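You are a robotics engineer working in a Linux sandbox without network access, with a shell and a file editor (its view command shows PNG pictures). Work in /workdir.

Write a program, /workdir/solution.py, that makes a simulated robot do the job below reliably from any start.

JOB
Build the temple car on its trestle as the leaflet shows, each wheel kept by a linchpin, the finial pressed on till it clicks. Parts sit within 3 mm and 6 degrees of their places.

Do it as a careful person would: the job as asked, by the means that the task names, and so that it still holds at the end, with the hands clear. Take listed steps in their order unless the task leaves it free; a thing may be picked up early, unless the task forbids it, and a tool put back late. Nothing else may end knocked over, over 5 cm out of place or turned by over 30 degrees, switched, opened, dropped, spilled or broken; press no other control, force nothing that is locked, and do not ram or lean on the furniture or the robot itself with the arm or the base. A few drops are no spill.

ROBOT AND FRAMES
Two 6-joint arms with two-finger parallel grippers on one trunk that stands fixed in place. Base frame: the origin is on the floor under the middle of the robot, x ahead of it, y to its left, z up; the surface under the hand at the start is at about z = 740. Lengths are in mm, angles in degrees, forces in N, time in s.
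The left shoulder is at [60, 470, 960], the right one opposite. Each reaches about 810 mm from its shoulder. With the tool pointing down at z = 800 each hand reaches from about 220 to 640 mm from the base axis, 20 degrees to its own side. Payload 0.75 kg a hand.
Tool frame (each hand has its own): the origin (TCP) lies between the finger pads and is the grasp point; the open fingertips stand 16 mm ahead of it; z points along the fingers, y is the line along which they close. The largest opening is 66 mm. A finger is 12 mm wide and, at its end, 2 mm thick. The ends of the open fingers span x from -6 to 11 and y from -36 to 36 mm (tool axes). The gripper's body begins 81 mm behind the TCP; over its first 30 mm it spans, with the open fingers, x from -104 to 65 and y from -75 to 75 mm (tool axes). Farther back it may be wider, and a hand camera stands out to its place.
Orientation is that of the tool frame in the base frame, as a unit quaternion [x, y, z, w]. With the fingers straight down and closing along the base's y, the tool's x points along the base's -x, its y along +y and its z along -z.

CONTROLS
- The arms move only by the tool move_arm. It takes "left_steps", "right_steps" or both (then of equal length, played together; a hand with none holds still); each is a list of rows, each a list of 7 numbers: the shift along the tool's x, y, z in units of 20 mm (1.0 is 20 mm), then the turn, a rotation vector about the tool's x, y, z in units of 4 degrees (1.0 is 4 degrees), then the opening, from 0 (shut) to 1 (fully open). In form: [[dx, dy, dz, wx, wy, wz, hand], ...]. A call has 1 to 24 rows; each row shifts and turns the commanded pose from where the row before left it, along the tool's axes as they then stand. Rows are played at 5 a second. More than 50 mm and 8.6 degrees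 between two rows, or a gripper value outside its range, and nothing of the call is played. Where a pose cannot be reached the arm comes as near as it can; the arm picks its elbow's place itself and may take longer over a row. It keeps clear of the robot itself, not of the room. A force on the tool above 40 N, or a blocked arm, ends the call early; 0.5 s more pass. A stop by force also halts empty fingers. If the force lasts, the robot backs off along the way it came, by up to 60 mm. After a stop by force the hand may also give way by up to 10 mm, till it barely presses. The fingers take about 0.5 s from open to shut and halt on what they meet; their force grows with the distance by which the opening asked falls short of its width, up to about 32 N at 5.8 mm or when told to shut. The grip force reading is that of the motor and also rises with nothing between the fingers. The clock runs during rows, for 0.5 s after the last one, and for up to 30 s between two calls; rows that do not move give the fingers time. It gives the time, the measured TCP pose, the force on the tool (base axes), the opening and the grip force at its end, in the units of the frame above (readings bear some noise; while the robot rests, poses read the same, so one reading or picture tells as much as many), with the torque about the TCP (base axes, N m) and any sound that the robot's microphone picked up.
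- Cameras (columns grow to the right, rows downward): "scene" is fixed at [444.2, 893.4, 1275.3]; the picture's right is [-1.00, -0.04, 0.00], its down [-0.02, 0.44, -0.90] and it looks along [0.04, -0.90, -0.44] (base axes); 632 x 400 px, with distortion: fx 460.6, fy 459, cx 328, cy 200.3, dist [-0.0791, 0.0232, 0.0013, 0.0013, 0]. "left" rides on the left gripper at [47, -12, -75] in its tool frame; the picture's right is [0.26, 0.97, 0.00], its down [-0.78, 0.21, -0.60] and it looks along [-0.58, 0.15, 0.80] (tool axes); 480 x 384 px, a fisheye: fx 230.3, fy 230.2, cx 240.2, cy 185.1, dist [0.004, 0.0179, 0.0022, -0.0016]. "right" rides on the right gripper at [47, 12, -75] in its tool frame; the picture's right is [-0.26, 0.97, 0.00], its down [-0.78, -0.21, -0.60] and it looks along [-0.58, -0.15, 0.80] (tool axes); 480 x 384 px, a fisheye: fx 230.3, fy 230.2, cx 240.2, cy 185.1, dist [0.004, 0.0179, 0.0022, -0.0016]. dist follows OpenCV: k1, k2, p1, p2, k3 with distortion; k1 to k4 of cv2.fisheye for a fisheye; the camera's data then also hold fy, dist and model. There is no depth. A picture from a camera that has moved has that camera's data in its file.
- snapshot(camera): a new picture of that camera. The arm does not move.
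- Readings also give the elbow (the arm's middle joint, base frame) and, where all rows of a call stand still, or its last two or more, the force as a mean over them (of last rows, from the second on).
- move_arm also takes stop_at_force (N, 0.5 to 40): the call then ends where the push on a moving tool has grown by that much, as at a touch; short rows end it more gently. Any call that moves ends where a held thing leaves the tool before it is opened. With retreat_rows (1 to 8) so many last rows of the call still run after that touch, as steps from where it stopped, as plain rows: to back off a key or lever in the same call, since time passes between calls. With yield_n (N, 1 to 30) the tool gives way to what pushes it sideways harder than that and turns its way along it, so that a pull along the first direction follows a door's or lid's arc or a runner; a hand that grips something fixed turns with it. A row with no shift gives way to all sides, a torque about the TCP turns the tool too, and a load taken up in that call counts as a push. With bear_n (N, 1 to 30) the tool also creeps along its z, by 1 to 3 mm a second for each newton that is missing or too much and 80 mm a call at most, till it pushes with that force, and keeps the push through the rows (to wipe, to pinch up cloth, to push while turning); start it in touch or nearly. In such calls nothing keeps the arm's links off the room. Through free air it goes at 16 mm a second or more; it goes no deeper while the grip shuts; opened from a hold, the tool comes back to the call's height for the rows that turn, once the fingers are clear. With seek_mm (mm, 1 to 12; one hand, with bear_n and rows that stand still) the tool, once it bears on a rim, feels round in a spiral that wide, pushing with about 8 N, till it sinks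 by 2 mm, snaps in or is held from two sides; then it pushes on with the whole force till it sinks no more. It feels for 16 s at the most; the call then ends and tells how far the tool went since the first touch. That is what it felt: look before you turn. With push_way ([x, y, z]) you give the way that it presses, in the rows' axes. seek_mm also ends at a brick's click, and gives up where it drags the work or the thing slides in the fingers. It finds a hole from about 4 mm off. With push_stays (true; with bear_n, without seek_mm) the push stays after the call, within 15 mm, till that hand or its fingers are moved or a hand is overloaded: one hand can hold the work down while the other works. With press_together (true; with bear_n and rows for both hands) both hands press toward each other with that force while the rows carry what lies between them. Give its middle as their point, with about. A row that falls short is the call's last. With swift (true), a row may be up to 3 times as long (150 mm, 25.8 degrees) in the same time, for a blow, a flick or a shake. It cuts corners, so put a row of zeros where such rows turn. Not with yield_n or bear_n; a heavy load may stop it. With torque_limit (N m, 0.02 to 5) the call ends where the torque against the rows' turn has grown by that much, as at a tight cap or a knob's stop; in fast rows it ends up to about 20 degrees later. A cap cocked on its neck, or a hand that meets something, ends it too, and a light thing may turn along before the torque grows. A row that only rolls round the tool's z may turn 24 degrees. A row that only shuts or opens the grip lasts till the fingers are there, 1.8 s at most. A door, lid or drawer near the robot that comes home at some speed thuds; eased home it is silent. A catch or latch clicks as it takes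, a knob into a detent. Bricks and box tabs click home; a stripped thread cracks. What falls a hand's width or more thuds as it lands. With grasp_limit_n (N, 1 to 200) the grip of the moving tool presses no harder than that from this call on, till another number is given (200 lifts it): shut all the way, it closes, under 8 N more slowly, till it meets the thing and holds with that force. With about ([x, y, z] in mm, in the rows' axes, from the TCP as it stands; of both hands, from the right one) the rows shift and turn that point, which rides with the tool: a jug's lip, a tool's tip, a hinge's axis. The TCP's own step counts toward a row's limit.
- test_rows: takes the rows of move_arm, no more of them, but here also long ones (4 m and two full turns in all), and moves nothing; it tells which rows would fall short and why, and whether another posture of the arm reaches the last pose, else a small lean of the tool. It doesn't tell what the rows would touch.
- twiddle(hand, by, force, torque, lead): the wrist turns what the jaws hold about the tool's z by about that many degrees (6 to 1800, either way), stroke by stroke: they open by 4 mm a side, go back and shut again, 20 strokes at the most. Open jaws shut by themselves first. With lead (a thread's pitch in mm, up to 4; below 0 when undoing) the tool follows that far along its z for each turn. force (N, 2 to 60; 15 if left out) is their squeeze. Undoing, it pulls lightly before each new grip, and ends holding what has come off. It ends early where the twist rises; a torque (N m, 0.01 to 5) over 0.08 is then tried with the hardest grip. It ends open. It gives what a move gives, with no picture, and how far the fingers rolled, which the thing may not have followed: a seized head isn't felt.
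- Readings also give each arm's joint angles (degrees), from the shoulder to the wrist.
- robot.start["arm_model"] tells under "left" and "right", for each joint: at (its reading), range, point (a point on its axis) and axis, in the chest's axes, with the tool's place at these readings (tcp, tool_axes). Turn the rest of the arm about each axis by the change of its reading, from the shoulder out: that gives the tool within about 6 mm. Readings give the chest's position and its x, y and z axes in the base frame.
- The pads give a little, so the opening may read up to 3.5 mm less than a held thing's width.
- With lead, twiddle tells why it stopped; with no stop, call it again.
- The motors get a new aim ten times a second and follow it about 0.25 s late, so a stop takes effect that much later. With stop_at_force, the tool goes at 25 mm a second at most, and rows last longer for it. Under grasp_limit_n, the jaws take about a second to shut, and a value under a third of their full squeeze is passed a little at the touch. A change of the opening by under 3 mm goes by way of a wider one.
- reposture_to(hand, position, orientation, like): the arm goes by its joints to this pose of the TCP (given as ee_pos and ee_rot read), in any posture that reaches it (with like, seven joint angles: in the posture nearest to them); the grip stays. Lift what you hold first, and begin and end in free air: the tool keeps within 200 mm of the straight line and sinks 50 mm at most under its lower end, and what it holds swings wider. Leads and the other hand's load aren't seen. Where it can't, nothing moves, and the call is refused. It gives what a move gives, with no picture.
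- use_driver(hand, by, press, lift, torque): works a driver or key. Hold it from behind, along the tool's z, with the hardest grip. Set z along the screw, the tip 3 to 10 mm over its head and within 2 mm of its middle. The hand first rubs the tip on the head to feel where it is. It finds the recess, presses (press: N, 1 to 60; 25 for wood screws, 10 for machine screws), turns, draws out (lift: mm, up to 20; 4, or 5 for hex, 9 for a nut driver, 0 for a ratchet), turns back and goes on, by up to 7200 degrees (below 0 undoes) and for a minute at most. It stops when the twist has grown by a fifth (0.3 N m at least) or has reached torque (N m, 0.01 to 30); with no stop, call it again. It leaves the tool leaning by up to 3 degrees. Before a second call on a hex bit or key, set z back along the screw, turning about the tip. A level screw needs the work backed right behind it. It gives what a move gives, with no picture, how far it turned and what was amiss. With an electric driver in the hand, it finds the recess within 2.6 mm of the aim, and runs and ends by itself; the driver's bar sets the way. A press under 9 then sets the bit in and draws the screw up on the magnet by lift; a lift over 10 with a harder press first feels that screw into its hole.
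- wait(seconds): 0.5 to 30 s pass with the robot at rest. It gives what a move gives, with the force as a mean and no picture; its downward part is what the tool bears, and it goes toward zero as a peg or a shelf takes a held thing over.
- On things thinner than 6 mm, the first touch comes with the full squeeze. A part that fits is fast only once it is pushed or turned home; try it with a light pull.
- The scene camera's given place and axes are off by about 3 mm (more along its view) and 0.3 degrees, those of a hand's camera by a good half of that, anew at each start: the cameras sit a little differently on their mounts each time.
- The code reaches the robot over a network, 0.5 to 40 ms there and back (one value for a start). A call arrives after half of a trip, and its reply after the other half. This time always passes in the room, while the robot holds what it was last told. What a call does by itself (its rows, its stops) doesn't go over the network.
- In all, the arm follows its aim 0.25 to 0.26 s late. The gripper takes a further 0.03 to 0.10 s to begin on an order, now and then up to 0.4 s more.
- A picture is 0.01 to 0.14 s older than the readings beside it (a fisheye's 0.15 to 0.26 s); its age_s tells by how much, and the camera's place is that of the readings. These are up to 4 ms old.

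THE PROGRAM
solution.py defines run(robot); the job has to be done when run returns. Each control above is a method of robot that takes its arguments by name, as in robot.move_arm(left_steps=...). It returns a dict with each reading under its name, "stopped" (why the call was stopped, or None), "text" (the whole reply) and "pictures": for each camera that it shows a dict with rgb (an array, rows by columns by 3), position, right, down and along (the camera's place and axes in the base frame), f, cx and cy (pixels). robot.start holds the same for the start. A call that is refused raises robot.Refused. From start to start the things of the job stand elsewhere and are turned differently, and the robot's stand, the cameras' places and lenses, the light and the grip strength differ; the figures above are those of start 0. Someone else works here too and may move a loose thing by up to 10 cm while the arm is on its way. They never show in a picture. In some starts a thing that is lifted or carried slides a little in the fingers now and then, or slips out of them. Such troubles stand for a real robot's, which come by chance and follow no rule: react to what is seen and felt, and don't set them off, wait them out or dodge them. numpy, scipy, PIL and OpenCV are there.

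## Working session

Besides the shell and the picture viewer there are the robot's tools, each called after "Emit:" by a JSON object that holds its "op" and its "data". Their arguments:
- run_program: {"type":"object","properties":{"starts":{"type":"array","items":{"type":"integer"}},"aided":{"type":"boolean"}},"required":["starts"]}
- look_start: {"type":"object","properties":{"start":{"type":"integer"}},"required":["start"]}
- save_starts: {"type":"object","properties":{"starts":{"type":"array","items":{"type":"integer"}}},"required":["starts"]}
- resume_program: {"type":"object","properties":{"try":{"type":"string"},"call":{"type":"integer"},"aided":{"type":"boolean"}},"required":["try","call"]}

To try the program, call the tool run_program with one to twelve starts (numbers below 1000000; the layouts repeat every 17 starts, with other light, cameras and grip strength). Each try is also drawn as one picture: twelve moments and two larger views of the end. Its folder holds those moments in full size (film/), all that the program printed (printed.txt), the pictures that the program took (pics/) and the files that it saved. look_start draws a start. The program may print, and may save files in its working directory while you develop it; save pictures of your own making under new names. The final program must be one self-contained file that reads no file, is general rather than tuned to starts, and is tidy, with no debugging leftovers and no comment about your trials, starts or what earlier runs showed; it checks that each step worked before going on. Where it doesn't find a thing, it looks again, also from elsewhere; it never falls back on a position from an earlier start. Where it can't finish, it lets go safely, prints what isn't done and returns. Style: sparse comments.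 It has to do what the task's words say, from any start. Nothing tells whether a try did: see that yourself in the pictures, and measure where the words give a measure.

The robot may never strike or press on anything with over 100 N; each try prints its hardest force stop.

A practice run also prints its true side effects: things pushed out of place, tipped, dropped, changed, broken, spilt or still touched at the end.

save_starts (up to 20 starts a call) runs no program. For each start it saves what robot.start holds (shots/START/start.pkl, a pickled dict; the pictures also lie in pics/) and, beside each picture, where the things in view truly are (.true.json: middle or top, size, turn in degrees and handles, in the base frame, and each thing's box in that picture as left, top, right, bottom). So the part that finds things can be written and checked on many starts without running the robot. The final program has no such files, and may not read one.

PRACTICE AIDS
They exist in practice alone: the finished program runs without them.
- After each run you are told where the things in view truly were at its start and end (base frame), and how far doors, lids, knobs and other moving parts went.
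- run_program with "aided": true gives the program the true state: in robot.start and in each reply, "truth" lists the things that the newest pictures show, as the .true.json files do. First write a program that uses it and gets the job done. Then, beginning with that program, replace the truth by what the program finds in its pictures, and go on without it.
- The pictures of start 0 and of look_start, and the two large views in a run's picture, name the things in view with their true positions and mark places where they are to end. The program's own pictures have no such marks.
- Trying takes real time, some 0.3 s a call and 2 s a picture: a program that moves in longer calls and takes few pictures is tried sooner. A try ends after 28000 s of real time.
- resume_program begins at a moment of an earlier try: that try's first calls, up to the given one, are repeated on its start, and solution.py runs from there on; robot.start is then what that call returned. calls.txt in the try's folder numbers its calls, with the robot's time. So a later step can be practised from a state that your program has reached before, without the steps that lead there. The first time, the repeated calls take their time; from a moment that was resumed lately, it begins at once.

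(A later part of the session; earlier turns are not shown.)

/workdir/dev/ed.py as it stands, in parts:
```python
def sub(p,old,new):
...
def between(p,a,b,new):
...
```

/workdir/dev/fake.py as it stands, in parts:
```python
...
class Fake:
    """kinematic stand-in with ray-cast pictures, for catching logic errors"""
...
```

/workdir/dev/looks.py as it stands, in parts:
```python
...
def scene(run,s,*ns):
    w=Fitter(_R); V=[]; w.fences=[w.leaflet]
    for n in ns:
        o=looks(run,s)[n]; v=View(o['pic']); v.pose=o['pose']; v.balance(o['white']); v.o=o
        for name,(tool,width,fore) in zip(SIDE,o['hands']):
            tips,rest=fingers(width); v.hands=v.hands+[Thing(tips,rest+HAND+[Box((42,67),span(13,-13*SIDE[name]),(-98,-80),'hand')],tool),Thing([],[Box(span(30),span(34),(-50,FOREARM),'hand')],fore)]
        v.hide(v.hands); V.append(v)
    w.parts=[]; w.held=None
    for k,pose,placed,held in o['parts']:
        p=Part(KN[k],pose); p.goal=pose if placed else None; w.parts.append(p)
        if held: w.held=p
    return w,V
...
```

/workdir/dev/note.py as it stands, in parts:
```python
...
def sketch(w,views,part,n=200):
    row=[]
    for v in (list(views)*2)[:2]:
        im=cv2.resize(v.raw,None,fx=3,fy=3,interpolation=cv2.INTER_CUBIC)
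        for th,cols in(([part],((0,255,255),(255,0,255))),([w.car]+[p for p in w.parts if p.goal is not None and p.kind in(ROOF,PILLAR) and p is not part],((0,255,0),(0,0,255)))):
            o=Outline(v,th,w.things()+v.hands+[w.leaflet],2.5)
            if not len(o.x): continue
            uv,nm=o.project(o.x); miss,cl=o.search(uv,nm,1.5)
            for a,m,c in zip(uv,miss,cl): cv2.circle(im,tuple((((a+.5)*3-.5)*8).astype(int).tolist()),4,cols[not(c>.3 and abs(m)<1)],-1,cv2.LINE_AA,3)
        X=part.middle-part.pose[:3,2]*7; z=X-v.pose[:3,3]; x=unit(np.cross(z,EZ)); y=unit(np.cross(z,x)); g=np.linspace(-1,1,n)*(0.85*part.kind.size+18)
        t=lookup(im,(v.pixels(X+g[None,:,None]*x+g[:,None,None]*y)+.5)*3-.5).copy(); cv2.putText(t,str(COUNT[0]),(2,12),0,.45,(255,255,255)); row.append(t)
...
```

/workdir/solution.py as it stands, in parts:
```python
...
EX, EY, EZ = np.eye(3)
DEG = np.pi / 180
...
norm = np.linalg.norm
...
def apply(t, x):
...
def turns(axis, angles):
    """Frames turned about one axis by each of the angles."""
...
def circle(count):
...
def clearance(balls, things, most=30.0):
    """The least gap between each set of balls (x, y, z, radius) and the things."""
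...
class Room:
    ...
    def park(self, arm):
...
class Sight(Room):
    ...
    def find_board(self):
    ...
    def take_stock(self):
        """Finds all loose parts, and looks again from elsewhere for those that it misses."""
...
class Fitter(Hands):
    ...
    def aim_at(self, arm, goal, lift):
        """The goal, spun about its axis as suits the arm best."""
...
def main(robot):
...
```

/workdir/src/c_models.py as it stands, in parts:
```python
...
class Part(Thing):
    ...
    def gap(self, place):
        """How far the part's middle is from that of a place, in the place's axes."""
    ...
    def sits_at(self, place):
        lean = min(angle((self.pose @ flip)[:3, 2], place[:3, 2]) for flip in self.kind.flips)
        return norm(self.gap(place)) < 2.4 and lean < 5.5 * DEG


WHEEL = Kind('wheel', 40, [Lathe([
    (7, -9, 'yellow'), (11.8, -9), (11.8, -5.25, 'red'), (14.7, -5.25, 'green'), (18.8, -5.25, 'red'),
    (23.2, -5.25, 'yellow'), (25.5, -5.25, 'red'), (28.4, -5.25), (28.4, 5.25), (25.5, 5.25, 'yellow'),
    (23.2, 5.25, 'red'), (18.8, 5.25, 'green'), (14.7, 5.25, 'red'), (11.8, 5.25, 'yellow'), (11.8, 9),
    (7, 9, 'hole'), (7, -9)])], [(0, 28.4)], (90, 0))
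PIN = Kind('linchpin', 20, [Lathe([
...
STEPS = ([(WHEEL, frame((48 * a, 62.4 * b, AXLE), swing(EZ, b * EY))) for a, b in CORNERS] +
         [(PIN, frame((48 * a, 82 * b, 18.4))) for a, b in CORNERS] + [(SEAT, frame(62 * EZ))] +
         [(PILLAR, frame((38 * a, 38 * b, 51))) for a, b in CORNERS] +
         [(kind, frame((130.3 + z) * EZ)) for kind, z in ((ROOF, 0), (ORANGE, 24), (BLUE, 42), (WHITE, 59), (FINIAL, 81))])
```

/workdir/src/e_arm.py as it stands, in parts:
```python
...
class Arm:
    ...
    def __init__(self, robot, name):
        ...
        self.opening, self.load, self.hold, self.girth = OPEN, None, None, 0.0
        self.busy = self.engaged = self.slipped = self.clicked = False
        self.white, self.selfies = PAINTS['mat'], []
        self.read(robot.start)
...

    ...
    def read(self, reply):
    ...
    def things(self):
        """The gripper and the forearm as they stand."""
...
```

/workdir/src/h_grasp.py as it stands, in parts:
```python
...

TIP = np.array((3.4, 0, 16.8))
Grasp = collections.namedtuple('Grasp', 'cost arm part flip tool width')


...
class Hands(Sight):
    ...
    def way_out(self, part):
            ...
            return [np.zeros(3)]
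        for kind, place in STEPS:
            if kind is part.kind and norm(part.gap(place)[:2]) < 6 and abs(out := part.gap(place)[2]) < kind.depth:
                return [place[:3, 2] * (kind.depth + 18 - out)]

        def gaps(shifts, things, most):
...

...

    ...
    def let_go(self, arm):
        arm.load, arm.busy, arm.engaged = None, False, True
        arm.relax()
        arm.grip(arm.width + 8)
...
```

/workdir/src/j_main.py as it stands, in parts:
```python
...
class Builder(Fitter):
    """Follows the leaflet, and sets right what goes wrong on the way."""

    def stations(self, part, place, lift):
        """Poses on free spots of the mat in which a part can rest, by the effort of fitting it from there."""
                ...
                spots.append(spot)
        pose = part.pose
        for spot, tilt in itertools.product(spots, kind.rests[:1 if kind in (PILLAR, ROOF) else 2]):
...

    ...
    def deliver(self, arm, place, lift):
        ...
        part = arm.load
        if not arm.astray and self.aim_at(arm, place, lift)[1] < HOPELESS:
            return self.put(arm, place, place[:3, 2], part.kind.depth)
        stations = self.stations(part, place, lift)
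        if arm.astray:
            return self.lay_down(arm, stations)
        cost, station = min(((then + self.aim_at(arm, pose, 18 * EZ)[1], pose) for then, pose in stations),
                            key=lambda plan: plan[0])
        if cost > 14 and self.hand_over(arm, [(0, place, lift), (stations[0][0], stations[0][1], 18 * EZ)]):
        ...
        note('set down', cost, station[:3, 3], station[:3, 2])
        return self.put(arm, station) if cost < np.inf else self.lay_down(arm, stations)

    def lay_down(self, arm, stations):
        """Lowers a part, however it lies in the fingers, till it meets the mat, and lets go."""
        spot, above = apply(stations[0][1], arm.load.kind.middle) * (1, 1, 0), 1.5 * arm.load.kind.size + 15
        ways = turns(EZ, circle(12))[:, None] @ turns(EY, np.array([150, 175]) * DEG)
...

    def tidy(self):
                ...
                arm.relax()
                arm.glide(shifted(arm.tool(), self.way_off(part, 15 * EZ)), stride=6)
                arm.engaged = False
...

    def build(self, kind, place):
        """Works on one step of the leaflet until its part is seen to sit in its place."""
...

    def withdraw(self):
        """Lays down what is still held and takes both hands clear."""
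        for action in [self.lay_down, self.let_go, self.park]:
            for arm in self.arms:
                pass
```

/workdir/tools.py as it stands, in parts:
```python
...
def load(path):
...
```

View /workdir/start0/pics/000_scene.png

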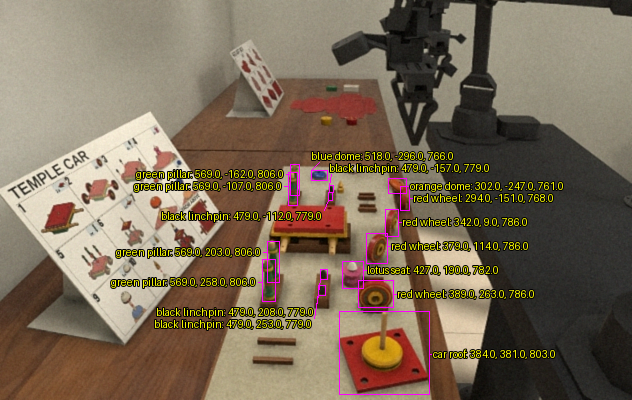

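```bash
cd /workdir && cat > tmp/e1.py <<'EOF'
exec(open('/workdir/dev/ed.py').read())
sub('h_grasp.py',"TIP = np.array((3.4, 0, 16.8))\n","TIP = np.array((3.4, 0, 16.8))\nHOPELESS = 25.0\n")
sub('e_arm.py',"self.busy = self.engaged = self.slipped = self.clicked = False","self.busy = self.engaged = self.slipped = self.astray = self.clicked = False")
sub('h_grasp.py',"""        for kind, place in STEPS:
            if kind is part.kind and norm(part.gap(place)[:2]) < 6 and abs(out := part.gap(place)[2]) < kind.depth:
                return [place[:3, 2] * (kind.depth + 18 - out)]
""","""        if shifts := part.way_off():
            return shifts
""")
sub('c_models.py',"""        return norm(self.gap(place)) < 2.4 and lean < 5.5 * DEG
""","""        return norm(self.gap(place)) < 2.4 and lean < 5.5 * DEG

    def way_off(self):
        \"\"\"The shift, if any, that draws the part off a peg or out of a socket of the car.\"\"\"
        gaps = [(place, self.gap(place)) for kind, place in STEPS if kind is self.kind]
        return [place[:3, 2] * (self.kind.depth + 18 - gap[2]) for place, gap in gaps
                if norm(gap[:2]) < 6 and abs(gap[2]) < self.kind.depth + 12]
""")
sub('j_main.py',"self.way_off(part, 15 * EZ)","[*part.way_off(), 15 * EZ][0]")
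sub('h_grasp.py',"arm.load, arm.busy, arm.engaged = None, False, True\n","arm.load, arm.busy, arm.astray, arm.engaged = None, False, False, True\n")
between('j_main.py',"    def withdraw(self):",None,'''    def withdraw(self):
        """Lays down what is still held and takes both hands clear."""
        for arm in 2 * self.arms:
            arm.busy = arm.slipped = False
            try:
                if arm.engaged:
                    self.let_go(arm)
                if arm.load:
                    self.lay_down(arm)
                self.park(arm)
            except (Trouble, self.robot.Refused) as trouble:
                print(trouble)


''')
between('j_main.py',"    def stations(self","        pose = part.pose",'''    def free_spots(self, part):
        """Spots on the mat with room for a part, those that both arms reach well first."""
        size, spots = part.kind.size, []
        grid = np.mgrid[-160:91:15, -330:331:15, 26:27].reshape(3, -1).T
        ring = np.c_[np.vstack([r * turns(EZ, circle(10))[:, :3, 0] for r in (0, size / 2, size)]), [25] * 30]
        tight = -clearance(np.c_[grid, 0 * grid[:, 0]][:, None] + ring, self.things(part), 0.0)
        far = cdist(grid, [arm.base[:3, 3] for arm in self.arms]).max(1)
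        for spot in grid[(far + 100 * tight).argsort()] * (1, 1, 0):
            if len(spots) < 4 and all(norm(spot - other) > 70 for other in spots):
                spots.append(spot)
        return spots

    def stations(self, part, place, lift):
        """Poses in which a part can rest on the free spots, by the effort of fitting it from there."""
        kind, spots, found = part.kind, self.free_spots(part), []
''')
sub('j_main.py',"""        stations = self.stations(part, place, lift)
        if arm.astray:
            return self.lay_down(arm, stations)
""","""        stations = self.stations(part, place, lift)
""")
sub('j_main.py',"""        if not arm.astray and self.aim_at(arm, place, lift)[1] < HOPELESS:
""","""        if arm.astray:
            return self.lay_down(arm)
        if self.aim_at(arm, place, lift)[1] < HOPELESS:
""")
sub('j_main.py',"else self.lay_down(arm, stations)","else self.lay_down(arm)")
sub('j_main.py',"def lay_down(self, arm, stations):","def lay_down(self, arm):")
sub('j_main.py',"apply(stations[0][1], arm.load.kind.middle) * (1, 1, 0), 1.5","self.free_spots(arm.load)[0], 1.5")
EOF
python tmp/e1.py
cat > src/z_main.py <<'EOF'
def run(robot):
    builder, done = Builder(robot), 0
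    try:
        builder.find_board()
        builder.take_stock()
        while done < len(STEPS) and builder.build(*STEPS[done]):
            done += 1
    except (Trouble, robot.Refused) as trouble:
        print(trouble)
    builder.withdraw()
    missing = ', '.join(kind.name for kind, _ in STEPS[done:])
    print(f'Not done: {missing}.' if missing else 'The temple car is built.')
EOF
sed -i 's/p.goal is not None and p.kind/p.fitted and p.kind/' dev/note.py
sed -i 's/p.goal=pose if placed else None/p.fitted=placed/' dev/looks.py
cat > build.sh <<'EOF'
#!/bin/sh
# build.sh dev [script]: recorder + notes; build.sh: the final file
cd /workdir
if [ "$1" = dev ]; then shift; { cat src/[a-y]*.py; sed 's/^def run(/def main(/' src/z_main.py; cat "$@" dev/note.py dev/rec.py; } > solution.py
else cat src/*.py | grep -v -e '^ *note(' -e '^ *sketch(' > solution.py; fi
python -m py_compile solution.py
EOF
cat > tmp/c1.py <<'EOF'
exec(open('/workdir/dev/fake.py').read())
sketch=lambda *a:None
_n=note
def note(*a):
    if not str(a[0]).startswith(('   ','  close','found')): _n(*a)
t=time.time(); run(Fake(int(sys.argv[1]))); print('cpu',time.time()-t)
EOF
export OMP_NUM_THREADS=1 OPENBLAS_NUM_THREADS=1
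(timeout 560 python -u tmp/c1.py 27 > tmp/f27.txt 2>&1 &); timeout 560 python -u tmp/c1.py 18 > tmp/f18.txt 2>&1; sleep 5; grep -v -e hold -e gripped -e before tmp/f27.txt | cut -c1-150; echo; grep -v -e hold -e gripped -e before -e placed tmp/f18.txt | cut -c1-150
```

```text
26 == wheel [48.0 62.4 31.8] left 3.48 2.85 tilt -60.00 [-102.2 253.2 28.0] 42.10
77 placed wheel [0.0 -0.1 -0.1 -0.0 0.1 0.1] 0.96
77 == wheel [48.0 -62.4 31.8] right 3.75 3.30 tilt -60.00 [-125.0 -182.9 28.2] 92.90
128 placed wheel [0.1 0.1 -0.2 -0.1 0.7 -0.2] 0.98
128 == wheel [-48.0 62.4 31.8] left 1.33 1.08 tilt 60.00 [-183.0 101.3 28.4] 149.00
181 placed wheel [-0.0 -0.0 -0.1 -0.1 -0.4 0.1] 0.88
181 == wheel [-48.0 -62.4 31.8] right 1.28 1.13 tilt 60.00 [-142.8 -60.0 28.2] 210.50
233 placed wheel [0.0 0.0 -0.1 0.1 -0.1 -0.0] 0.88
233 == linchpin [48.0 82.0 18.4] left 2.63 2.12 tilt 24.00 [-35.0 205.0 21.0] 266.90
279 placed linchpin [0.2 -0.5 -0.1 -0.9 -0.4 0.0] 0.99
279 == linchpin [48.0 -82.0 18.4] right 3.96 3.45 tilt -24.00 [-35.0 -205.0 21.0] 318.90
326 placed linchpin [0.2 0.0 0.1 -0.1 -0.2 0.0] 0.99
326 == linchpin [-48.0 82.0 18.4] left 2.31 1.91 tilt 12.00 [-35.0 160.0 21.0] 371.20
373 placed linchpin [0.0 0.1 0.0 0.3 0.1 -0.0] 0.98
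373 == linchpin [-48.0 -82.0 18.4] right 2.43 2.03 tilt 24.00 [-35.0 -160.0 21.0] 423.10
421 placed linchpin [0.1 0.2 -0.0 0.4 -0.1 -0.0] 0.98
421 == lotus seat [0.0 0.0 62.0] left 3.00 3.00 tilt -12.00 [115.0 197.2 24.2] 475.70
464 placed lotus seat [0.2 0.1 -0.0 0.2 -0.3 -0.0] 0.98
464 == pillar [38.0 38.0 51.0] left 0.95 0.43 tilt 24.00 [55.0 210.0 48.0] 529.20
511 placed pillar [-0.1 0.1 -0.0 0.1 0.1 0.1] 0.98
511 == pillar [38.0 -38.0 51.0] right 1.20 0.67 tilt 36.00 [55.0 -210.0 48.0] 579.30
556 placed pillar [-0.0 0.2 -0.0 -0.0 0.0 -0.0] 0.96
556 == pillar [-38.0 38.0 51.0] left 0.91 0.52 tilt 24.00 [55.0 155.0 48.0] 628.40
604 placed pillar [-0.1 0.1 0.0 0.1 0.1 0.0] 0.98
604 == pillar [-38.0 -38.0 51.0] right 1.07 0.69 tilt 36.00 [55.0 -155.0 48.0] 681.80
652 placed pillar [-0.0 -0.0 0.0 -0.0 -0.0 -0.1] 0.97
652 == roof [0.0 0.0 130.3] left 0.86 0.86 tilt 36.00 [30.8 325.0 53.6] 736.20
696 placed roof [-0.0 0.0 0.0 0.0 -0.0 -0.0] 0.96
696 == orange dome [0.0 0.0 154.3] right 3.48 3.48 tilt 60.00 [129.9 -382.7 4.7] 785.20
   FAKE: touch right 742 -1.8
   FAKE: touch right 743 -2.9
   FAKE: touch right 744 -2.9
   FAKE: touch right 744 -2.9
753 placed orange dome [-0.0 0.0 0.1 0.1 0.2 -0.2] 0.96
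753 == blue dome [0.0 0.0 172.3] right 3.49 3.49 tilt 60.00 [129.6 -239.7 3.6] 844.70
803 placed blue dome [-0.0 0.0 0.0 0.1 -0.0 -0.1] 0.99
803 == white dome [0.0 0.0 189.3] right 4.40 4.40 tilt 48.00 [-72.0 -258.3 10.5] 893.10
854 placed white dome [-0.0 -0.0 0.2 -0.3 0.1 -0.1] 0.98
854 == finial [0.0 0.0 211.3] right 3.48 3.48 tilt 48.00 [-65.0 -301.1 19.6] 951.40
   FAKE: touch right 889 -3.5
   FAKE: touch right 890 -3.6
   FAKE: touch right 891 -4.5
   FAKE: touch right 892 -4.5
   FAKE: touch right 893 -5.1
   FAKE: touch right 894 -5.6
   FAKE: touch right 895 -6.3
   FAKE: touch right 896 -4.6
   FAKE: touch right 897 -5.3
   FAKE: touch right 898 -5.6
   FAKE: touch right 899 -4.9
   FAKE: touch right 900 -4.7
   FAKE: touch right 901 -6.6
   FAKE: touch right 902 -6.7
   FAKE: touch right 903 -5.7
   FAKE: touch right 904 -6.9
   FAKE: touch right 905 -6.4
   FAKE: touch right 906 -6.6
   FAKE: touch right 907 -8.4
   FAKE: touch right 908 -9.4
909 JAM finial [-0.1 0.1 -81.6]
   FAKE: touch right 909 -9.4
   FAKE: touch right 909 -9.4
   FAKE: touch right 910 -9.4
   FAKE: touch right 910 -7.2
   FAKE: touch right 911 -6.9
   FAKE: touch right 912 -7.0
   FAKE: touch right 913 -6.7
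   FAKE: touch right 914 -6.5
   FAKE: touch right 915 -5.9
   FAKE: touch right 916 -5.2
   FAKE: touch right 917 -5.6
   FAKE: touch right 918 -6.3
   FAKE: touch right 919 -4.5
   FAKE: touch right 920 -5.0
   FAKE: touch right 921 -4.5
   FAKE: touch right 922 -4.0
   FAKE: touch right 946 -3.6
   FAKE: touch right 947 -3.7
   FAKE: touch right 948 -4.5
   FAKE: touch right 949 -4.5
   FAKE: touch right 950 -5.1
   FAKE: touch right 951 -5.6
   FAKE: touch right 952 -6.4
   FAKE: touch right 953 -4.5
   FAKE: touch right 954 -5.3
   FAKE: touch right 955 -5.6
   FAKE: touch right 956 -4.9
   FAKE: touch right 957 -4.7
   FAKE: touch right 958 -6.6
   FAKE: touch right 959 -6.7
   FAKE: touch right 960 -5.7
   FAKE: touch right 961 -7.0
   FAKE: touch right 962 -6.5
   FAKE: touch right 963 -6.5
   FAKE: touch right 964 -8.4
   FAKE: touch right 965 -9.4
966 JAM finial [-0.2 0.2 -81.6]
   FAKE: touch right 966 -9.4
   FAKE: touch right 966 -9.4
   FAKE: touch right 967 -9.4
   FAKE: touch right 967 -7.2
   FAKE: touch right 968 -6.9
   FAKE: touch right 969 -7.0
   FAKE: touch right 970 -6.7
   FAKE: touch right 971 -6.5
   FAKE: touch right 972 -5.9
   FAKE: touch right 973 -5.2
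   FAKE: touch right 974 -5.6
   FAKE: touch right 975 -6.2
   FAKE: touch right 976 -4.4
   FAKE: touch right 977 -5.0
   FAKE: touch right 978 -4.6
   FAKE: touch right 979 -4.0
   FAKE: touch right 1004 -3.6
   FAKE: touch right 1005 -3.7
   FAKE: touch right 1006 -4.5
   FAKE: touch right 1007 -4.5
   FAKE: touch right 1008 -5.1
   FAKE: touch right 1009 -5.6
   FAKE: touch right 1010 -6.4
   FAKE: touch right 1011 -4.5
   FAKE: touch right 1012 -5.2
   FAKE: touch right 1013 -5.6
   FAKE: touch right 1014 -5.0
   FAKE: touch right 1015 -4.7
   FAKE: touch right 1016 -6.6
   FAKE: touch right 1017 -6.7
   FAKE: touch right 1018 -5.7
   FAKE: touch right 1019 -7.0
   FAKE: touch right 1020 -6.7
   FAKE: touch right 1021 -6.5
   FAKE: touch right 1022 -8.4
   FAKE: touch right 1023 -9.4
1024 JAM finial [-0.9 0.1 -81.6]
   FAKE: touch right 1024 -9.4
   FAKE: touch right 1024 -9.4
   FAKE: touch right 1025 -9.4
   FAKE: touch right 1025 -7.4
   FAKE: touch right 1026 -6.9
   FAKE: touch right 1027 -7.0
   FAKE: touch right 1028 -6.7
   FAKE: touch right 1029 -6.5
   FAKE: touch right 1030 -5.9
   FAKE: touch right 1031 -5.2
   FAKE: touch right 1032 -5.6
   FAKE: touch right 1033 -6.4
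   FAKE: touch right 1034 -4.5
   FAKE: touch right 1035 -5.0
   FAKE: touch right 1036 -4.6
   FAKE: touch right 1037 -4.0
   FAKE: touch right 1062 -3.6
   FAKE: touch right 1063 -3.7
   FAKE: touch right 1064 -4.5
   FAKE: touch right 1065 -4.5
   FAKE: touch right 1066 -5.2
   FAKE: touch right 1067 -5.6
   FAKE: touch right 1068 -6.4
   FAKE: touch right 1069 -4.5
   FAKE: touch right 1070 -4.9
   FAKE: touch right 1071 -5.6
   FAKE: touch right 1072 -4.6
   FAKE: touch right 1073 -4.6
   FAKE: touch right 1074 -6.6
   FAKE: touch right 1075 -6.7
   FAKE: touch right 1076 -5.7
   FAKE: touch right 1077 -7.0
   FAKE: touch right 1078 -6.3
   FAKE: touch right 1079 -6.5
   FAKE: touch right 1080 -8.4
   FAKE: touch right 1081 -9.4
1082 JAM finial [-0.0 -0.8 -81.6]
   FAKE: touch right 1082 -9.4
   FAKE: touch right 1082 -9.4
   FAKE: touch right 1083 -9.4
   FAKE: touch right 1083 -6.8
   FAKE: touch right 1084 -6.9
   FAKE: touch right 1085 -7.0
   FAKE: touch right 1086 -6.7
   FAKE: touch right 1087 -6.4
   FAKE: touch right 1088 -5.9
   FAKE: touch right 1089 -5.2
   FAKE: touch right 1090 -5.7
   FAKE: touch right 1091 -6.2
   FAKE: touch right 1092 -4.3
   FAKE: touch right 1093 -5.0
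   FAKE: touch right 1094 -4.6
   FAKE: touch right 1095 -4.0
   FAKE: touch right 1120 -3.6
   FAKE: touch right 1121 -3.7
   FAKE: touch right 1122 -4.4
   FAKE: touch right 1123 -4.7
   FAKE: touch right 1124 -5.2
   FAKE: touch right 1125 -5.6
   FAKE: touch right 1126 -6.4
   FAKE: touch right 1127 -4.9
   FAKE: touch right 1128 -5.3
   FAKE: touch right 1129 -5.6
   FAKE: touch right 1130 -5.3
   FAKE: touch right 1131 -4.7
   FAKE: touch right 1132 -6.7
   FAKE: touch right 1133 -6.6
   FAKE: touch right 1134 -5.6
   FAKE: touch right 1135 -7.0
   FAKE: touch right 1136 -7.0
   FAKE: touch right 1137 -6.7
   FAKE: touch right 1138 -8.4
   FAKE: touch right 1139 -9.4
1140 JAM finial [0.7 0.1 -81.5]
   FAKE: touch right 1140 -9.4
   FAKE: touch right 1140 -9.4
   FAKE: touch right 1141 -9.4
   FAKE: touch right 1141 -7.7
   FAKE: touch right 1142 -7.0
   FAKE: touch right 1143 -7.0
   FAKE: touch right 1144 -6.7
   FAKE: touch right 1145 -6.5
   FAKE: touch right 1146 -5.9
   FAKE: touch right 1147 -5.2
   FAKE: touch right 1148 -5.7
   FAKE: touch right 1149 -6.5
   FAKE: touch right 1150 -4.7
   FAKE: touch right 1151 -5.0
   FAKE: touch right 1152 -4.5
   FAKE: touch right 1153 -4.0
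   FAKE: touch right 1178 -3.6
   FAKE: touch right 1179 -3.7
   FAKE: touch right 1180 -4.4
   FAKE: touch right 1181 -4.7
   FAKE: touch right 1182 -5.2
   FAKE: touch right 1183 -5.6
   FAKE: touch right 1184 -6.4
   FAKE: touch right 1185 -4.8
   FAKE: touch right 1186 -5.4
   FAKE: touch right 1187 -5.5
   FAKE: touch right 1188 -5.2
   FAKE: touch right 1189 -4.7
   FAKE: touch right 1190 -6.7
   FAKE: touch right 1191 -6.6
   FAKE: touch right 1192 -5.6
   FAKE: touch right 1193 -7.0
   FAKE: touch right 1194 -6.8
   FAKE: touch right 1195 -6.6
   FAKE: touch right 1196 -8.4
   FAKE: touch right 1197 -9.4
1198 JAM finial [0.1 0.7 -81.5]
   FAKE: touch right 1198 -9.4
   FAKE: touch right 1198 -9.4
   FAKE: touch right 1199 -9.4
   FAKE: touch right 1199 -7.5
   FAKE: touch right 1200 -6.8
   FAKE: touch right 1201 -7.0
   FAKE: touch right 1202 -6.7
   FAKE: touch right 1203 -6.5
   FAKE: touch right 1204 -5.9
   FAKE: touch right 1205 -5.2
   FAKE: touch right 1206 -5.7
   FAKE: touch right 1207 -6.4
   FAKE: touch right 1208 -4.6
   FAKE: touch right 1209 -5.0
   FAKE: touch right 1210 -4.6
   FAKE: touch right 1211 -4.0
1218 TROUBLE
the finial would not go on
   FAKE: released finial [-156.59  -39.17   17.95] gap -1.1145062194119397
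1248 == finial [0.0 0.0 211.3] left 3.17 3.17 tilt 36.00 [-156.6 -39.1 18.0] 1265.50
   FAKE: touch left 1282 -3.7
   FAKE: touch left 1283 -3.8
   FAKE: touch left 1284 -3.9
   FAKE: touch left 1285 -4.8
   FAKE: touch left 1286 -5.6
   FAKE: touch left 1287 -5.5
   FAKE: touch left 1288 -6.3
   FAKE: touch left 1289 -4.9
   FAKE: touch left 1290 -5.7
   FAKE: touch left 1291 -6.1
   FAKE: touch left 1292 -5.9
   FAKE: touch left 1293 -6.8
   FAKE: touch left 1294 -6.6
   FAKE: touch left 1295 -5.9
   FAKE: touch left 1296 -7.3
   FAKE: touch left 1297 -6.8
   FAKE: touch left 1298 -6.6
   FAKE: touch left 1299 -7.5
   FAKE: touch left 1300 -6.8
   FAKE: touch left 1301 -7.9
1302 JAM finial [0.0 0.0 -81.6]
   FAKE: touch left 1302 -7.9
   FAKE: touch left 1302 -7.9
   FAKE: touch left 1303 -7.9
   FAKE: touch left 1303 -7.9
   FAKE: touch left 1304 -6.3
   FAKE: touch left 1305 -6.9
   FAKE: touch left 1306 -6.8
   FAKE: touch left 1307 -5.7
   FAKE: touch left 1308 -5.2
   FAKE: touch left 1309 -6.1
   FAKE: touch left 1310 -5.8
   FAKE: touch left 1311 -6.4
   FAKE: touch left 1312 -4.7
   FAKE: touch left 1313 -5.0
   FAKE: touch left 1314 -4.6
   FAKE: touch left 1315 -3.6
   FAKE: touch left 1339 -3.7
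   FAKE: touch left 1340 -3.8
   FAKE: touch left 1341 -4.0
   FAKE: touch left 1342 -4.8
   FAKE: touch left 1343 -5.7
   FAKE: touch left 1344 -5.5
   FAKE: touch left 1345 -6.2
   FAKE: touch left 1346 -4.8
   FAKE: touch left 1347 -5.8
   FAKE: touch left 1348 -6.1
   FAKE: touch left 1349 -5.8
   FAKE: touch left 1350 -6.9
   FAKE: touch left 1351 -6.5
   FAKE: touch left 1352 -6.0
   FAKE: touch left 1353 -7.2
   FAKE: touch left 1354 -6.7
   FAKE: touch left 1355 -6.7
   FAKE: touch left 1356 -7.5
   FAKE: touch left 1357 -6.8
   FAKE: touch left 1358 -8.0
1359 JAM finial [0.0 0.0 -81.5]
   FAKE: touch left 1359 -8.0
   FAKE: touch left 1359 -8.0
   FAKE: touch left 1360 -8.0
   FAKE: touch left 1360 -8.0
   FAKE: touch left 1361 -6.3
   FAKE: touch left 1362 -7.0
   FAKE: touch left 1363 -6.7
   FAKE: touch left 1364 -5.6
   FAKE: touch left 1365 -5.1
   FAKE: touch left 1366 -6.1
   FAKE: touch left 1367 -5.8
   FAKE: touch left 1368 -6.3
   FAKE: touch left 1369 -4.8
   FAKE: touch left 1370 -5.0
   FAKE: touch left 1371 -4.5
   FAKE: touch left 1372 -3.5
   FAKE: touch left 1397 -3.7
   FAKE: touch left 1398 -3.7
   FAKE: touch left 1399 -4.0
   FAKE: touch left 1400 -4.5
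   FAKE: touch left 1401 -5.7
   FAKE: touch left 1402 -5.5
   FAKE: touch left 1403 -6.2
   FAKE: touch left 1404 -4.8
   FAKE: touch left 1405 -6.0
   FAKE: touch left 1406 -6.4
   FAKE: touch left 1407 -5.7
   FAKE: touch left 1408 -6.8
   FAKE: touch left 1409 -6.5
   FAKE: touch left 1410 -5.9
   FAKE: touch left 1411 -7.2
   FAKE: touch left 1412 -6.8
   FAKE: touch left 1413 -6.7
   FAKE: touch left 1414 -7.5
   FAKE: touch left 1415 -6.8
   FAKE: touch left 1416 -8.0
1417 JAM finial [-0.7 0.1 -81.6]
   FAKE: touch left 1417 -8.0
   FAKE: touch left 1417 -8.0
   FAKE: touch left 1418 -8.0
   FAKE: touch left 1418 -7.9
   FAKE: touch left 1419 -6.3
   FAKE: touch left 1420 -6.9
   FAKE: touch left 1421 -6.7
   FAKE: touch left 1422 -5.7
   FAKE: touch left 1423 -5.1
   FAKE: touch left 1424 -6.0
   FAKE: touch left 1425 -5.8
   FAKE: touch left 1426 -6.4
   FAKE: touch left 1427 -4.7
   FAKE: touch left 1428 -5.0
   FAKE: touch left 1429 -4.5
   FAKE: touch left 1430 -3.5
   FAKE: touch left 1455 -3.7
   FAKE: touch left 1456 -4.4
   FAKE: touch left 1457 -4.0
   FAKE: touch left 1458 -5.1
   FAKE: touch left 1459 -5.7
   FAKE: touch left 1460 -6.2
   FAKE: touch left 1461 -6.1
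   FAKE: touch left 1462 -4.8
   FAKE: touch left 1463 -6.5
   FAKE: touch left 1464 -6.5
   FAKE: touch left 1465 -5.7
   FAKE: touch left 1466 -6.8
   FAKE: touch left 1467 -6.5
   FAKE: touch left 1468 -5.9
   FAKE: touch left 1469 -7.2
   FAKE: touch left 1470 -6.8
   FAKE: touch left 1471 -6.7
   FAKE: touch left 1472 -7.5
   FAKE: touch left 1473 -7.5
   FAKE: touch left 1474 -8.0
1475 JAM finial [0.1 -0.7 -81.5]
   FAKE: touch left 1475 -8.0
   FAKE: touch left 1475 -8.0
   FAKE: touch left 1476 -8.0
   FAKE: touch left 1476 -7.9
   FAKE: touch left 1477 -6.3
   FAKE: touch left 1478 -6.9
   FAKE: touch left 1479 -6.7
   FAKE: touch left 1480 -5.7
   FAKE: touch left 1481 -5.1
   FAKE: touch left 1482 -6.1
   FAKE: touch left 1483 -6.2
   FAKE: touch left 1484 -6.2
   FAKE: touch left 1485 -4.7
   FAKE: touch left 1486 -5.1
   FAKE: touch left 1487 -4.6
   FAKE: touch left 1488 -3.6
   FAKE: touch left 1513 -3.7
   FAKE: touch left 1514 -4.2
   FAKE: touch left 1515 -4.0
   FAKE: touch left 1516 -5.3
   FAKE: touch left 1517 -5.7
   FAKE: touch left 1518 -5.9
   FAKE: touch left 1519 -6.3
   FAKE: touch left 1520 -4.8
   FAKE: touch left 1521 -5.9
   FAKE: touch left 1522 -6.3
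   FAKE: touch left 1523 -5.8
   FAKE: touch left 1524 -6.9
   FAKE: touch left 1525 -6.5
   FAKE: touch left 1526 -6.0
   FAKE: touch left 1527 -7.2
   FAKE: touch left 1528 -6.7
   FAKE: touch left 1529 -6.7
   FAKE: touch left 1530 -7.5
   FAKE: touch left 1531 -7.0
   FAKE: touch left 1532 -8.0
1533 JAM finial [0.7 -0.1 -81.5]
   FAKE: touch left 1533 -8.0
   FAKE: touch left 1533 -8.0
   FAKE: touch left 1534 -8.0
   FAKE: touch left 1534 -8.0
   FAKE: touch left 1535 -6.3
   FAKE: touch left 1536 -6.9
   FAKE: touch left 1537 -6.7
   FAKE: touch left 1538 -5.7
   FAKE: touch left 1539 -5.1
   FAKE: touch left 1540 -6.1
   FAKE: touch left 1541 -5.8
   FAKE: touch left 1542 -6.4
< truncated lines 447-1973 >
...FAKE: touch left 4227 -5.4
   FAKE: touch left 4228 -6.5
   FAKE: touch left 4229 -6.4
   FAKE: touch left 4230 -9.5
   FAKE: touch left 4231 -7.3
   FAKE: touch left 4232 -9.9
4233 JAM finial [0.0 -0.8 -81.5]
   FAKE: touch left 4233 -9.9
   FAKE: touch left 4233 -9.9
   FAKE: touch left 4234 -9.9
   FAKE: touch left 4234 -7.8
   FAKE: touch left 4235 -6.8
   FAKE: touch left 4236 -6.5
   FAKE: touch left 4237 -7.2
   FAKE: touch left 4238 -6.0
   FAKE: touch left 4239 -5.0
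   FAKE: touch left 4240 -5.0
   FAKE: touch left 4241 -5.1
   FAKE: touch left 4242 -4.8
   FAKE: touch left 4243 -5.2
   FAKE: touch left 4244 -5.2
   FAKE: touch left 4245 -5.1
   FAKE: touch left 4246 -4.4
   FAKE: touch left 4271 -3.9
   FAKE: touch left 4272 -3.4
   FAKE: touch left 4273 -5.1
   FAKE: touch left 4274 -4.7
   FAKE: touch left 4275 -4.4
   FAKE: touch left 4276 -5.0
   FAKE: touch left 4277 -4.7
   FAKE: touch left 4278 -4.9
   FAKE: touch left 4279 -5.0
   FAKE: touch left 4280 -4.6
   FAKE: touch left 4281 -4.9
   FAKE: touch left 4282 -6.1
   FAKE: touch left 4283 -6.1
   FAKE: touch left 4284 -6.2
   FAKE: touch left 4285 -5.4
   FAKE: touch left 4286 -6.5
   FAKE: touch left 4287 -6.4
   FAKE: touch left 4288 -9.5
   FAKE: touch left 4289 -7.4
   FAKE: touch left 4290 -9.9
4291 JAM finial [0.8 0.0 -81.5]
   FAKE: touch left 4291 -9.9
   FAKE: touch left 4291 -9.9
   FAKE: touch left 4292 -9.9
   FAKE: touch left 4292 -7.9
   FAKE: touch left 4293 -7.1
   FAKE: touch left 4294 -6.6
   FAKE: touch left 4295 -7.1
   FAKE: touch left 4296 -6.1
   FAKE: touch left 4297 -4.9
   FAKE: touch left 4298 -5.1
   FAKE: touch left 4299 -5.1
   FAKE: touch left 4300 -4.7
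   FAKE: touch left 4301 -5.2
   FAKE: touch left 4302 -5.1
   FAKE: touch left 4303 -5.1
   FAKE: touch left 4304 -4.3
   FAKE: touch left 4329 -3.9
   FAKE: touch left 4330 -3.4
   FAKE: touch left 4331 -4.5
   FAKE: touch left 4332 -4.7
   FAKE: touch left 4333 -4.4
   FAKE: touch left 4334 -4.6
   FAKE: touch left 4335 -4.7
   FAKE: touch left 4336 -4.2
   FAKE: touch left 4337 -5.0
   FAKE: touch left 4338 -4.7
   FAKE: touch left 4339 -4.9
   FAKE: touch left 4340 -6.1
   FAKE: touch left 4341 -5.0
   FAKE: touch left 4342 -6.1
   FAKE: touch left 4343 -5.4
   FAKE: touch left 4344 -6.5
   FAKE: touch left 4345 -6.4
   FAKE: touch left 4346 -9.0
   FAKE: touch left 4347 -7.4
   FAKE: touch left 4348 -9.9
4349 JAM finial [-0.0 0.8 -81.5]
   FAKE: touch left 4349 -9.9
   FAKE: touch left 4349 -9.9
   FAKE: touch left 4350 -9.9
   FAKE: touch left 4350 -7.8
   FAKE: touch left 4351 -6.7
   FAKE: touch left 4352 -6.5
   FAKE: touch left 4353 -7.1
   FAKE: touch left 4354 -5.6
   FAKE: touch left 4355 -4.9
   FAKE: touch left 4356 -5.1
   FAKE: touch left 4357 -5.1
   FAKE: touch left 4358 -4.7
   FAKE: touch left 4359 -5.2
   FAKE: touch left 4360 -5.1
   FAKE: touch left 4361 -4.8
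   FAKE: touch left 4362 -4.3
4369 TROUBLE
the finial would not go on
   FAKE: released finial [-155.47  -52.92   14.8 ] gap -0.33032337157284
4400 == finial [0.0 0.0 211.3] right 5.77 5.77 tilt 44.00 [-155.4 -53.0 15.0] 3792.90
   FAKE: touch right 4434 -3.7
   FAKE: touch right 4435 -3.8
   FAKE: touch right 4436 -4.0
   FAKE: touch right 4437 -4.6
   FAKE: touch right 4438 -5.6
   FAKE: touch right 4439 -5.7
   FAKE: touch right 4440 -6.1
   FAKE: touch right 4441 -4.9
   FAKE: touch right 4442 -5.1
   FAKE: touch right 4443 -5.3
   FAKE: touch right 4444 -5.3
   FAKE: touch right 4445 -5.7
   FAKE: touch right 4446 -6.7
   FAKE: touch right 4447 -6.1
   FAKE: touch right 4448 -6.5
   FAKE: touch right 4449 -7.6
   FAKE: touch right 4450 -6.6
   FAKE: touch right 4451 -7.4
   FAKE: touch right 4452 -7.9
   FAKE: touch right 4453 -8.0
4454 JAM finial [-0.1 0.0 -81.3]
   FAKE: touch right 4454 -8.0
   FAKE: touch right 4454 -8.0
   FAKE: touch right 4455 -8.0
   FAKE: touch right 4455 -7.5
   FAKE: touch right 4456 -7.1
   FAKE: touch right 4457 -6.3
   FAKE: touch right 4458 -7.1
   FAKE: touch right 4459 -6.8
   FAKE: touch right 4460 -5.5
   FAKE: touch right 4461 -5.3
   FAKE: touch right 4462 -5.8
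   FAKE: touch right 4463 -6.3
   FAKE: touch right 4464 -4.9
   FAKE: touch right 4465 -5.0
   FAKE: touch right 4466 -4.5
   FAKE: touch right 4467 -3.8
   FAKE: touch right 4491 -3.4
   FAKE: touch right 4492 -3.3
   FAKE: touch right 4493 -4.9
   FAKE: touch right 4494 -4.8
   FAKE: touch right 4495 -4.8
   FAKE: touch right 4496 -5.0
   FAKE: touch right 4497 -6.0
   FAKE: touch right 4498 -5.0
   FAKE: touch right 4499 -5.3
   FAKE: touch right 4500 -5.6
   FAKE: touch right 4501 -5.2
   FAKE: touch right 4502 -4.7
   FAKE: touch right 4503 -6.2
   FAKE: touch right 4504 -7.1
   FAKE: touch right 4505 -6.0
   FAKE: touch right 4506 -7.8
   FAKE: touch right 4507 -7.5
   FAKE: touch right 4508 -7.4
   FAKE: touch right 4509 -8.4
   FAKE: touch right 4510 -9.1
4511 JAM finial [-0.2 0.2 -82.3]
   FAKE: touch right 4511 -9.1
   FAKE: touch right 4511 -9.1
   FAKE: touch right 4512 -9.1
   FAKE: touch right 4512 -7.3
   FAKE: touch right 4513 -7.0
   FAKE: touch right 4514 -7.2
   FAKE: touch right 4515 -6.5
   FAKE: touch right 4516 -6.7
   FAKE: touch right 4517 -5.9
   FAKE: touch right 4518 -5.5
   FAKE: touch right 4519 -5.3
   FAKE: touch right 4520 -6.3
   FAKE: touch right 4521 -4.8
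   FAKE: touch right 4522 -4.7
   FAKE: touch right 4523 -4.5
   FAKE: touch right 4524 -4.1
   FAKE: touch right 4549 -3.2
   FAKE: touch right 4550 -3.3
   FAKE: touch right 4551 -4.7
   FAKE: touch right 4552 -5.0
   FAKE: touch right 4553 -4.9
   FAKE: touch right 4554 -5.2
   FAKE: touch right 4555 -6.3
   FAKE: touch right 4556 -5.4
   FAKE: touch right 4557 -5.6
   FAKE: touch right 4558 -5.5
   FAKE: touch right 4559 -5.2
   FAKE: touch right 4560 -4.9
   FAKE: touch right 4561 -6.5
   FAKE: touch right 4562 -6.8
   FAKE: touch right 4563 -5.8
   FAKE: touch right 4564 -7.6
   FAKE: touch right 4565 -7.3
   FAKE: touch right 4566 -7.4
   FAKE: touch right 4567 -8.4
   FAKE: touch right 4568 -8.8
4569 JAM finial [-1.0 0.1 -82.0]
   FAKE: touch right 4569 -8.8
   FAKE: touch right 4569 -8.8
   FAKE: touch right 4570 -8.8
   FAKE: touch right 4570 -7.1
   FAKE: touch right 4571 -7.2
   FAKE: touch right 4572 -7.0
   FAKE: touch right 4573 -6.7
   FAKE: touch right 4574 -6.9
   FAKE: touch right 4575 -5.9
   FAKE: touch right 4576 -5.6
   FAKE: touch right 4577 -5.4
   FAKE: touch right 4578 -6.4
   FAKE: touch right 4579 -5.0
   FAKE: touch right 4580 -4.8
   FAKE: touch right 4581 -4.5
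   FAKE: touch right 4582 -4.1
   FAKE: touch right 4607 -2.8
   FAKE: touch right 4608 -3.8
   FAKE: touch right 4609 -3.6
   FAKE: touch right 4610 -4.2
   FAKE: touch right 4611 -4.5
   FAKE: touch right 4612 -4.8
   FAKE: touch right 4613 -4.8
   FAKE: touch right 4614 -4.9
   FAKE: touch right 4615 -4.3
   FAKE: touch right 4616 -5.1
   FAKE: touch right 4617 -5.3
   FAKE: touch right 4618 -4.8
   FAKE: touch right 4619 -5.8
   FAKE: touch right 4620 -6.3
   FAKE: touch right 4621 -5.9
   FAKE: touch right 4622 -7.0
   FAKE: touch right 4623 -6.3
   FAKE: touch right 4624 -7.0
   FAKE: touch right 4625 -7.2
   FAKE: touch right 4626 -7.2
4627 JAM finial [-0.1 -0.7 -76.0]
   FAKE: touch right 4627 -7.2
   FAKE: touch right 4627 -7.2
   FAKE: touch right 4628 -7.2
   FAKE: touch right 4628 -7.4
   FAKE: touch right 4629 -6.8
   FAKE: touch right 4630 -6.9
   FAKE: touch right 4631 -7.1
   FAKE: touch right 4632 -5.7
   FAKE: touch right 4633 -5.1
   FAKE: touch right 4634 -5.6
   FAKE: touch right 4635 -6.4
   FAKE: touch right 4636 -4.7
   FAKE: touch right 4637 -4.9
   FAKE: touch right 4638 -4.5
   FAKE: touch right 4639 -4.0
   FAKE: touch right 4664 -3.7
   FAKE: touch right 4665 -3.7
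   FAKE: touch right 4666 -4.1
   FAKE: touch right 4667 -5.2
   FAKE: touch right 4668 -5.5
   FAKE: touch right 4669 -5.6
   FAKE: touch right 4670 -6.2
   FAKE: touch right 4671 -5.2
   FAKE: touch right 4672 -5.6
   FAKE: touch right 4673 -6.0
   FAKE: touch right 4674 -5.8
   FAKE: touch right 4675 -5.5
   FAKE: touch right 4676 -6.7
   FAKE: touch right 4677 -6.2
   FAKE: touch right 4678 -6.5
   FAKE: touch right 4679 -7.8
   FAKE: touch right 4680 -6.8
   FAKE: touch right 4681 -8.0
   FAKE: touch right 4682 -8.1
   FAKE: touch right 4683 -8.2
4684 JAM finial [0.7 0.0 -81.4]
   FAKE: touch right 4684 -8.2
   FAKE: touch right 4684 -8.2
   FAKE: touch right 4685 -8.2
   FAKE: touch right 4685 -7.4
   FAKE: touch right 4686 -7.3
   FAKE: touch right 4687 -6.5
   FAKE: touch right 4688 -7.1
   FAKE: touch right 4689 -7.0
   FAKE: touch right 4690 -5.7
   FAKE: touch right 4691 -5.6
   FAKE: touch right 4692 -5.8
   FAKE: touch right 4693 -6.4
   FAKE: touch right 4694 -5.1
   FAKE: touch right 4695 -5.0
   FAKE: touch right 4696 -4.6
   FAKE: touch right 4697 -3.9
   FAKE: touch right 4722 -3.4
   FAKE: touch right 4723 -4.3
   FAKE: touch right 4724 -4.2
   FAKE: touch right 4725 -5.4
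   FAKE: touch right 4726 -5.5
   FAKE: touch right 4727 -5.7
   FAKE: touch right 4728 -5.7
   FAKE: touch right 4729 -4.6
   FAKE: touch right 4730 -5.7
   FAKE: touch right 4731 -5.8
   FAKE: touch right 4732 -5.6
   FAKE: touch right 4733 -6.1
   FAKE: touch right 4734 -7.1
   FAKE: touch right 4735 -5.8
   FAKE: touch right 4736 -6.8
   FAKE: touch right 4737 -7.2
   FAKE: touch right 4738 -6.2
   FAKE: touch right 4739 -8.1
   FAKE: touch right 4740 -7.5
   FAKE: touch right 4741 -7.6
4742 JAM finial [-0.0 0.8 -80.8]
   FAKE: touch right 4742 -7.6
   FAKE: touch right 4742 -7.6
   FAKE: touch right 4743 -7.6
   FAKE: touch right 4743 -7.8
   FAKE: touch right 4744 -6.8
   FAKE: touch right 4745 -6.4
   FAKE: touch right 4746 -6.8
   FAKE: touch right 4747 -6.6
   FAKE: touch right 4748 -5.3
   FAKE: touch right 4749 -5.7
   FAKE: touch right 4750 -5.6
   FAKE: touch right 4751 -6.1
   FAKE: touch right 4752 -5.1
   FAKE: touch right 4753 -4.8
   FAKE: touch right 4754 -4.4
   FAKE: touch right 4755 -3.7
4762 TROUBLE
the finial would not go on
   FAKE: released finial [-156.98  -39.83   18.7 ] gap -0.5183681611619502
Not done: finial.
cpu 292.7588837146759

26 == wheel [48.0 62.4 31.8] left 3.51 2.89 tilt -60.00 [-110.1 246.2 28.3] 42.10
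77 == wheel [48.0 -62.4 31.8] right 3.78 3.39 tilt -60.00 [-78.1 -156.0 28.4] 96.10
127 == wheel [-48.0 62.4 31.8] left 1.21 1.01 tilt 60.00 [-121.9 78.6 28.6] 149.90
180 == wheel [-48.0 -62.4 31.8] right 1.44 0.99 tilt 60.00 [-182.6 -178.9 29.4] 210.40
231 == linchpin [48.0 82.0 18.4] left 2.63 2.12 tilt 24.00 [-35.0 205.0 21.0] 267.30
277 == linchpin [48.0 -82.0 18.4] right 3.96 3.45 tilt -24.00 [-35.0 -205.0 21.0] 319.30
324 == linchpin [-48.0 82.0 18.4] left 2.31 1.91 tilt 12.00 [-35.0 160.0 21.0] 371.60
371 == linchpin [-48.0 -82.0 18.4] right 2.43 2.03 tilt 24.00 [-35.0 -160.0 21.0] 423.50
419 == lotus seat [0.0 0.0 62.0] left 4.42 8.12 tilt -96.00 [147.1 203.6 3.8] 476.10
435 set down 3.34 [-136.1 30.0 15.8] [-1.0 0.0 0.1]
   FAKE: released lotus seat [-159.97   30.04   16.  ] gap -1.6243518741486689
460 == lotus seat [0.0 0.0 62.0] left 2.24 2.24 tilt -48.00 [-159.9 30.0 16.0] 529.60
504 == pillar [38.0 38.0 51.0] left 0.95 0.43 tilt 36.00 [55.0 210.0 48.0] 576.60
549 == pillar [38.0 -38.0 51.0] right 1.20 0.67 tilt 36.00 [55.0 -210.0 48.0] 624.90
593 == pillar [-38.0 38.0 51.0] left 0.91 0.52 tilt 24.00 [55.0 155.0 48.0] 668.70
641 == pillar [-38.0 -38.0 51.0] right 1.07 0.69 tilt 36.00 [55.0 -155.0 48.0] 722.10
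689 == roof [0.0 0.0 130.3] left 0.87 0.87 tilt 36.00 [-71.9 354.0 44.8] 776.50
734 == orange dome [0.0 0.0 154.3] right 5.20 5.20 tilt 40.00 [149.8 -289.1 -7.3] 832.60
   FAKE: touch right 783 -1.6
   FAKE: touch right 784 -1.6
   FAKE: touch right 784 -1.6
793 == blue dome [0.0 0.0 172.3] right 3.21 8.30 tilt 0.00 [52.2 -374.6 7.8] 897.30
807 set down 5.08 [-160.0 -45.0 0.0] [0.0 0.0 1.0]
   FAKE: released blue dome [-160.13  -44.94    6.97] gap -1.7022034832087138
832 == blue dome [0.0 0.0 172.3] left 3.65 8.70 tilt 0.00 [-160.2 -44.9 7.1] 941.60
851 set down 4.73 [-160.0 30.0 0.0] [0.0 0.0 1.0]
   FAKE: released blue dome [-160.02   29.98    6.92] gap -1.7720133808172096
875 == blue dome [0.0 0.0 172.3] left 3.51 8.56 tilt 0.00 [-160.0 30.0 7.0] 997.90
890 set down 4.76 [-160.0 30.0 0.0] [0.0 0.0 1.0]
   FAKE: released blue dome [-160.01   29.98    6.94] gap -1.6893460030349212
913 == blue dome [0.0 0.0 172.3] left 3.62 8.76 tilt 0.00 [-160.0 30.0 7.1] 1038.50
928 set down 5.11 [-160.0 30.0 0.0] [0.0 0.0 1.0]
   FAKE: released blue dome [-159.99   29.99    6.94] gap -1.7415249842669487
951 == blue dome [0.0 0.0 172.3] left 4.01 9.48 tilt 0.00 [-160.0 30.0 7.0] 1077.90
966 set down 5.16 [-160.0 30.0 0.0] [0.0 0.0 1.0]
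   FAKE: released blue dome [-159.93   30.06    6.95] gap -1.709846990761032
989 == blue dome [0.0 0.0 172.3] left 4.27 9.75 tilt 0.00 [-159.9 30.0 7.1] 1117.90
1004 set down 5.15 [-160.0 30.0 0.0] [0.0 0.0 1.0]
   FAKE: released blue dome [-160.05   29.98    6.94] gap -1.7037739514672579
1027 == blue dome [0.0 0.0 172.3] left 4.68 10.16 tilt 0.00 [-160.0 30.0 7.0] 1159.70
1041 set down 5.11 [-160.0 30.0 0.0] [0.0 0.0 1.0]
   FAKE: released blue dome [-160.02   29.98    6.92] gap -1.779651859377851
1064 == blue dome [0.0 0.0 172.3] left 4.86 10.34 tilt 0.00 [-160.0 30.0 7.0] 1194.00
1078 set down 5.13 [-160.0 30.0 0.0] [0.0 0.0 1.0]
   FAKE: released blue dome [-160.01   29.99    6.95] gap -1.6395840931120174
1101 == blue dome [0.0 0.0 172.3] left 5.42 10.91 tilt 0.00 [-160.0 30.0 7.0] 1229.90
1116 set down 5.39 [-160.0 30.0 0.0] [0.0 0.0 1.0]
   FAKE: released blue dome [-159.98   30.02    6.93] gap -1.7227522166461209
1139 == blue dome [0.0 0.0 172.3] left 5.63 11.39 tilt 0.00 [-160.0 30.0 7.0] 1267.50
1154 set down 5.45 [-160.0 30.0 0.0] [0.0 0.0 1.0]
   FAKE: released blue dome [-159.93   30.07    6.96] gap -1.7190778746054343
1177 == blue dome [0.0 0.0 172.3] left 5.89 11.65 tilt 0.00 [-159.9 30.1 7.0] 1309.30
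1192 set down 5.43 [-160.0 30.0 0.0] [0.0 0.0 1.0]
   FAKE: released blue dome [-160.     30.03    6.93] gap -1.6812525907094626
1215 == blue dome [0.0 0.0 172.3] left 5.89 11.65 tilt 0.00 [-160.0 29.9 7.1] 1351.10
1230 set down 5.40 [-160.0 30.0 0.0] [0.0 0.0 1.0]
   FAKE: released blue dome [-160.03   30.01    6.98] gap -1.6387345163832567
1253 == blue dome [0.0 0.0 172.3] left 6.45 12.21 tilt 0.00 [-160.0 30.1 7.1] 1390.50
1267 set down 5.39 [-160.0 30.0 0.0] [0.0 0.0 1.0]
   FAKE: released blue dome [-160.01   30.03    6.97] gap -1.6951767974807437
1290 == blue dome [0.0 0.0 172.3] left 6.83 12.59 tilt 0.00 [-160.0 30.0 7.0] 1425.60
1305 set down 5.59 [-160.0 30.0 0.0] [0.0 0.0 1.0]
   FAKE: released blue dome [-160.02   29.99    6.98] gap -1.6454324296442284
1328 == blue dome [0.0 0.0 172.3] left 6.78 12.73 tilt 0.00 [-160.0 29.9 7.1] 1465.40
1343 set down 5.63 [-160.0 30.0 0.0] [0.0 0.0 1.0]
   FAKE: released blue dome [-160.     30.04    6.94] gap -1.6980195540503988
Not done: blue dome, white dome, finial.
cpu 508.3990476131439
```

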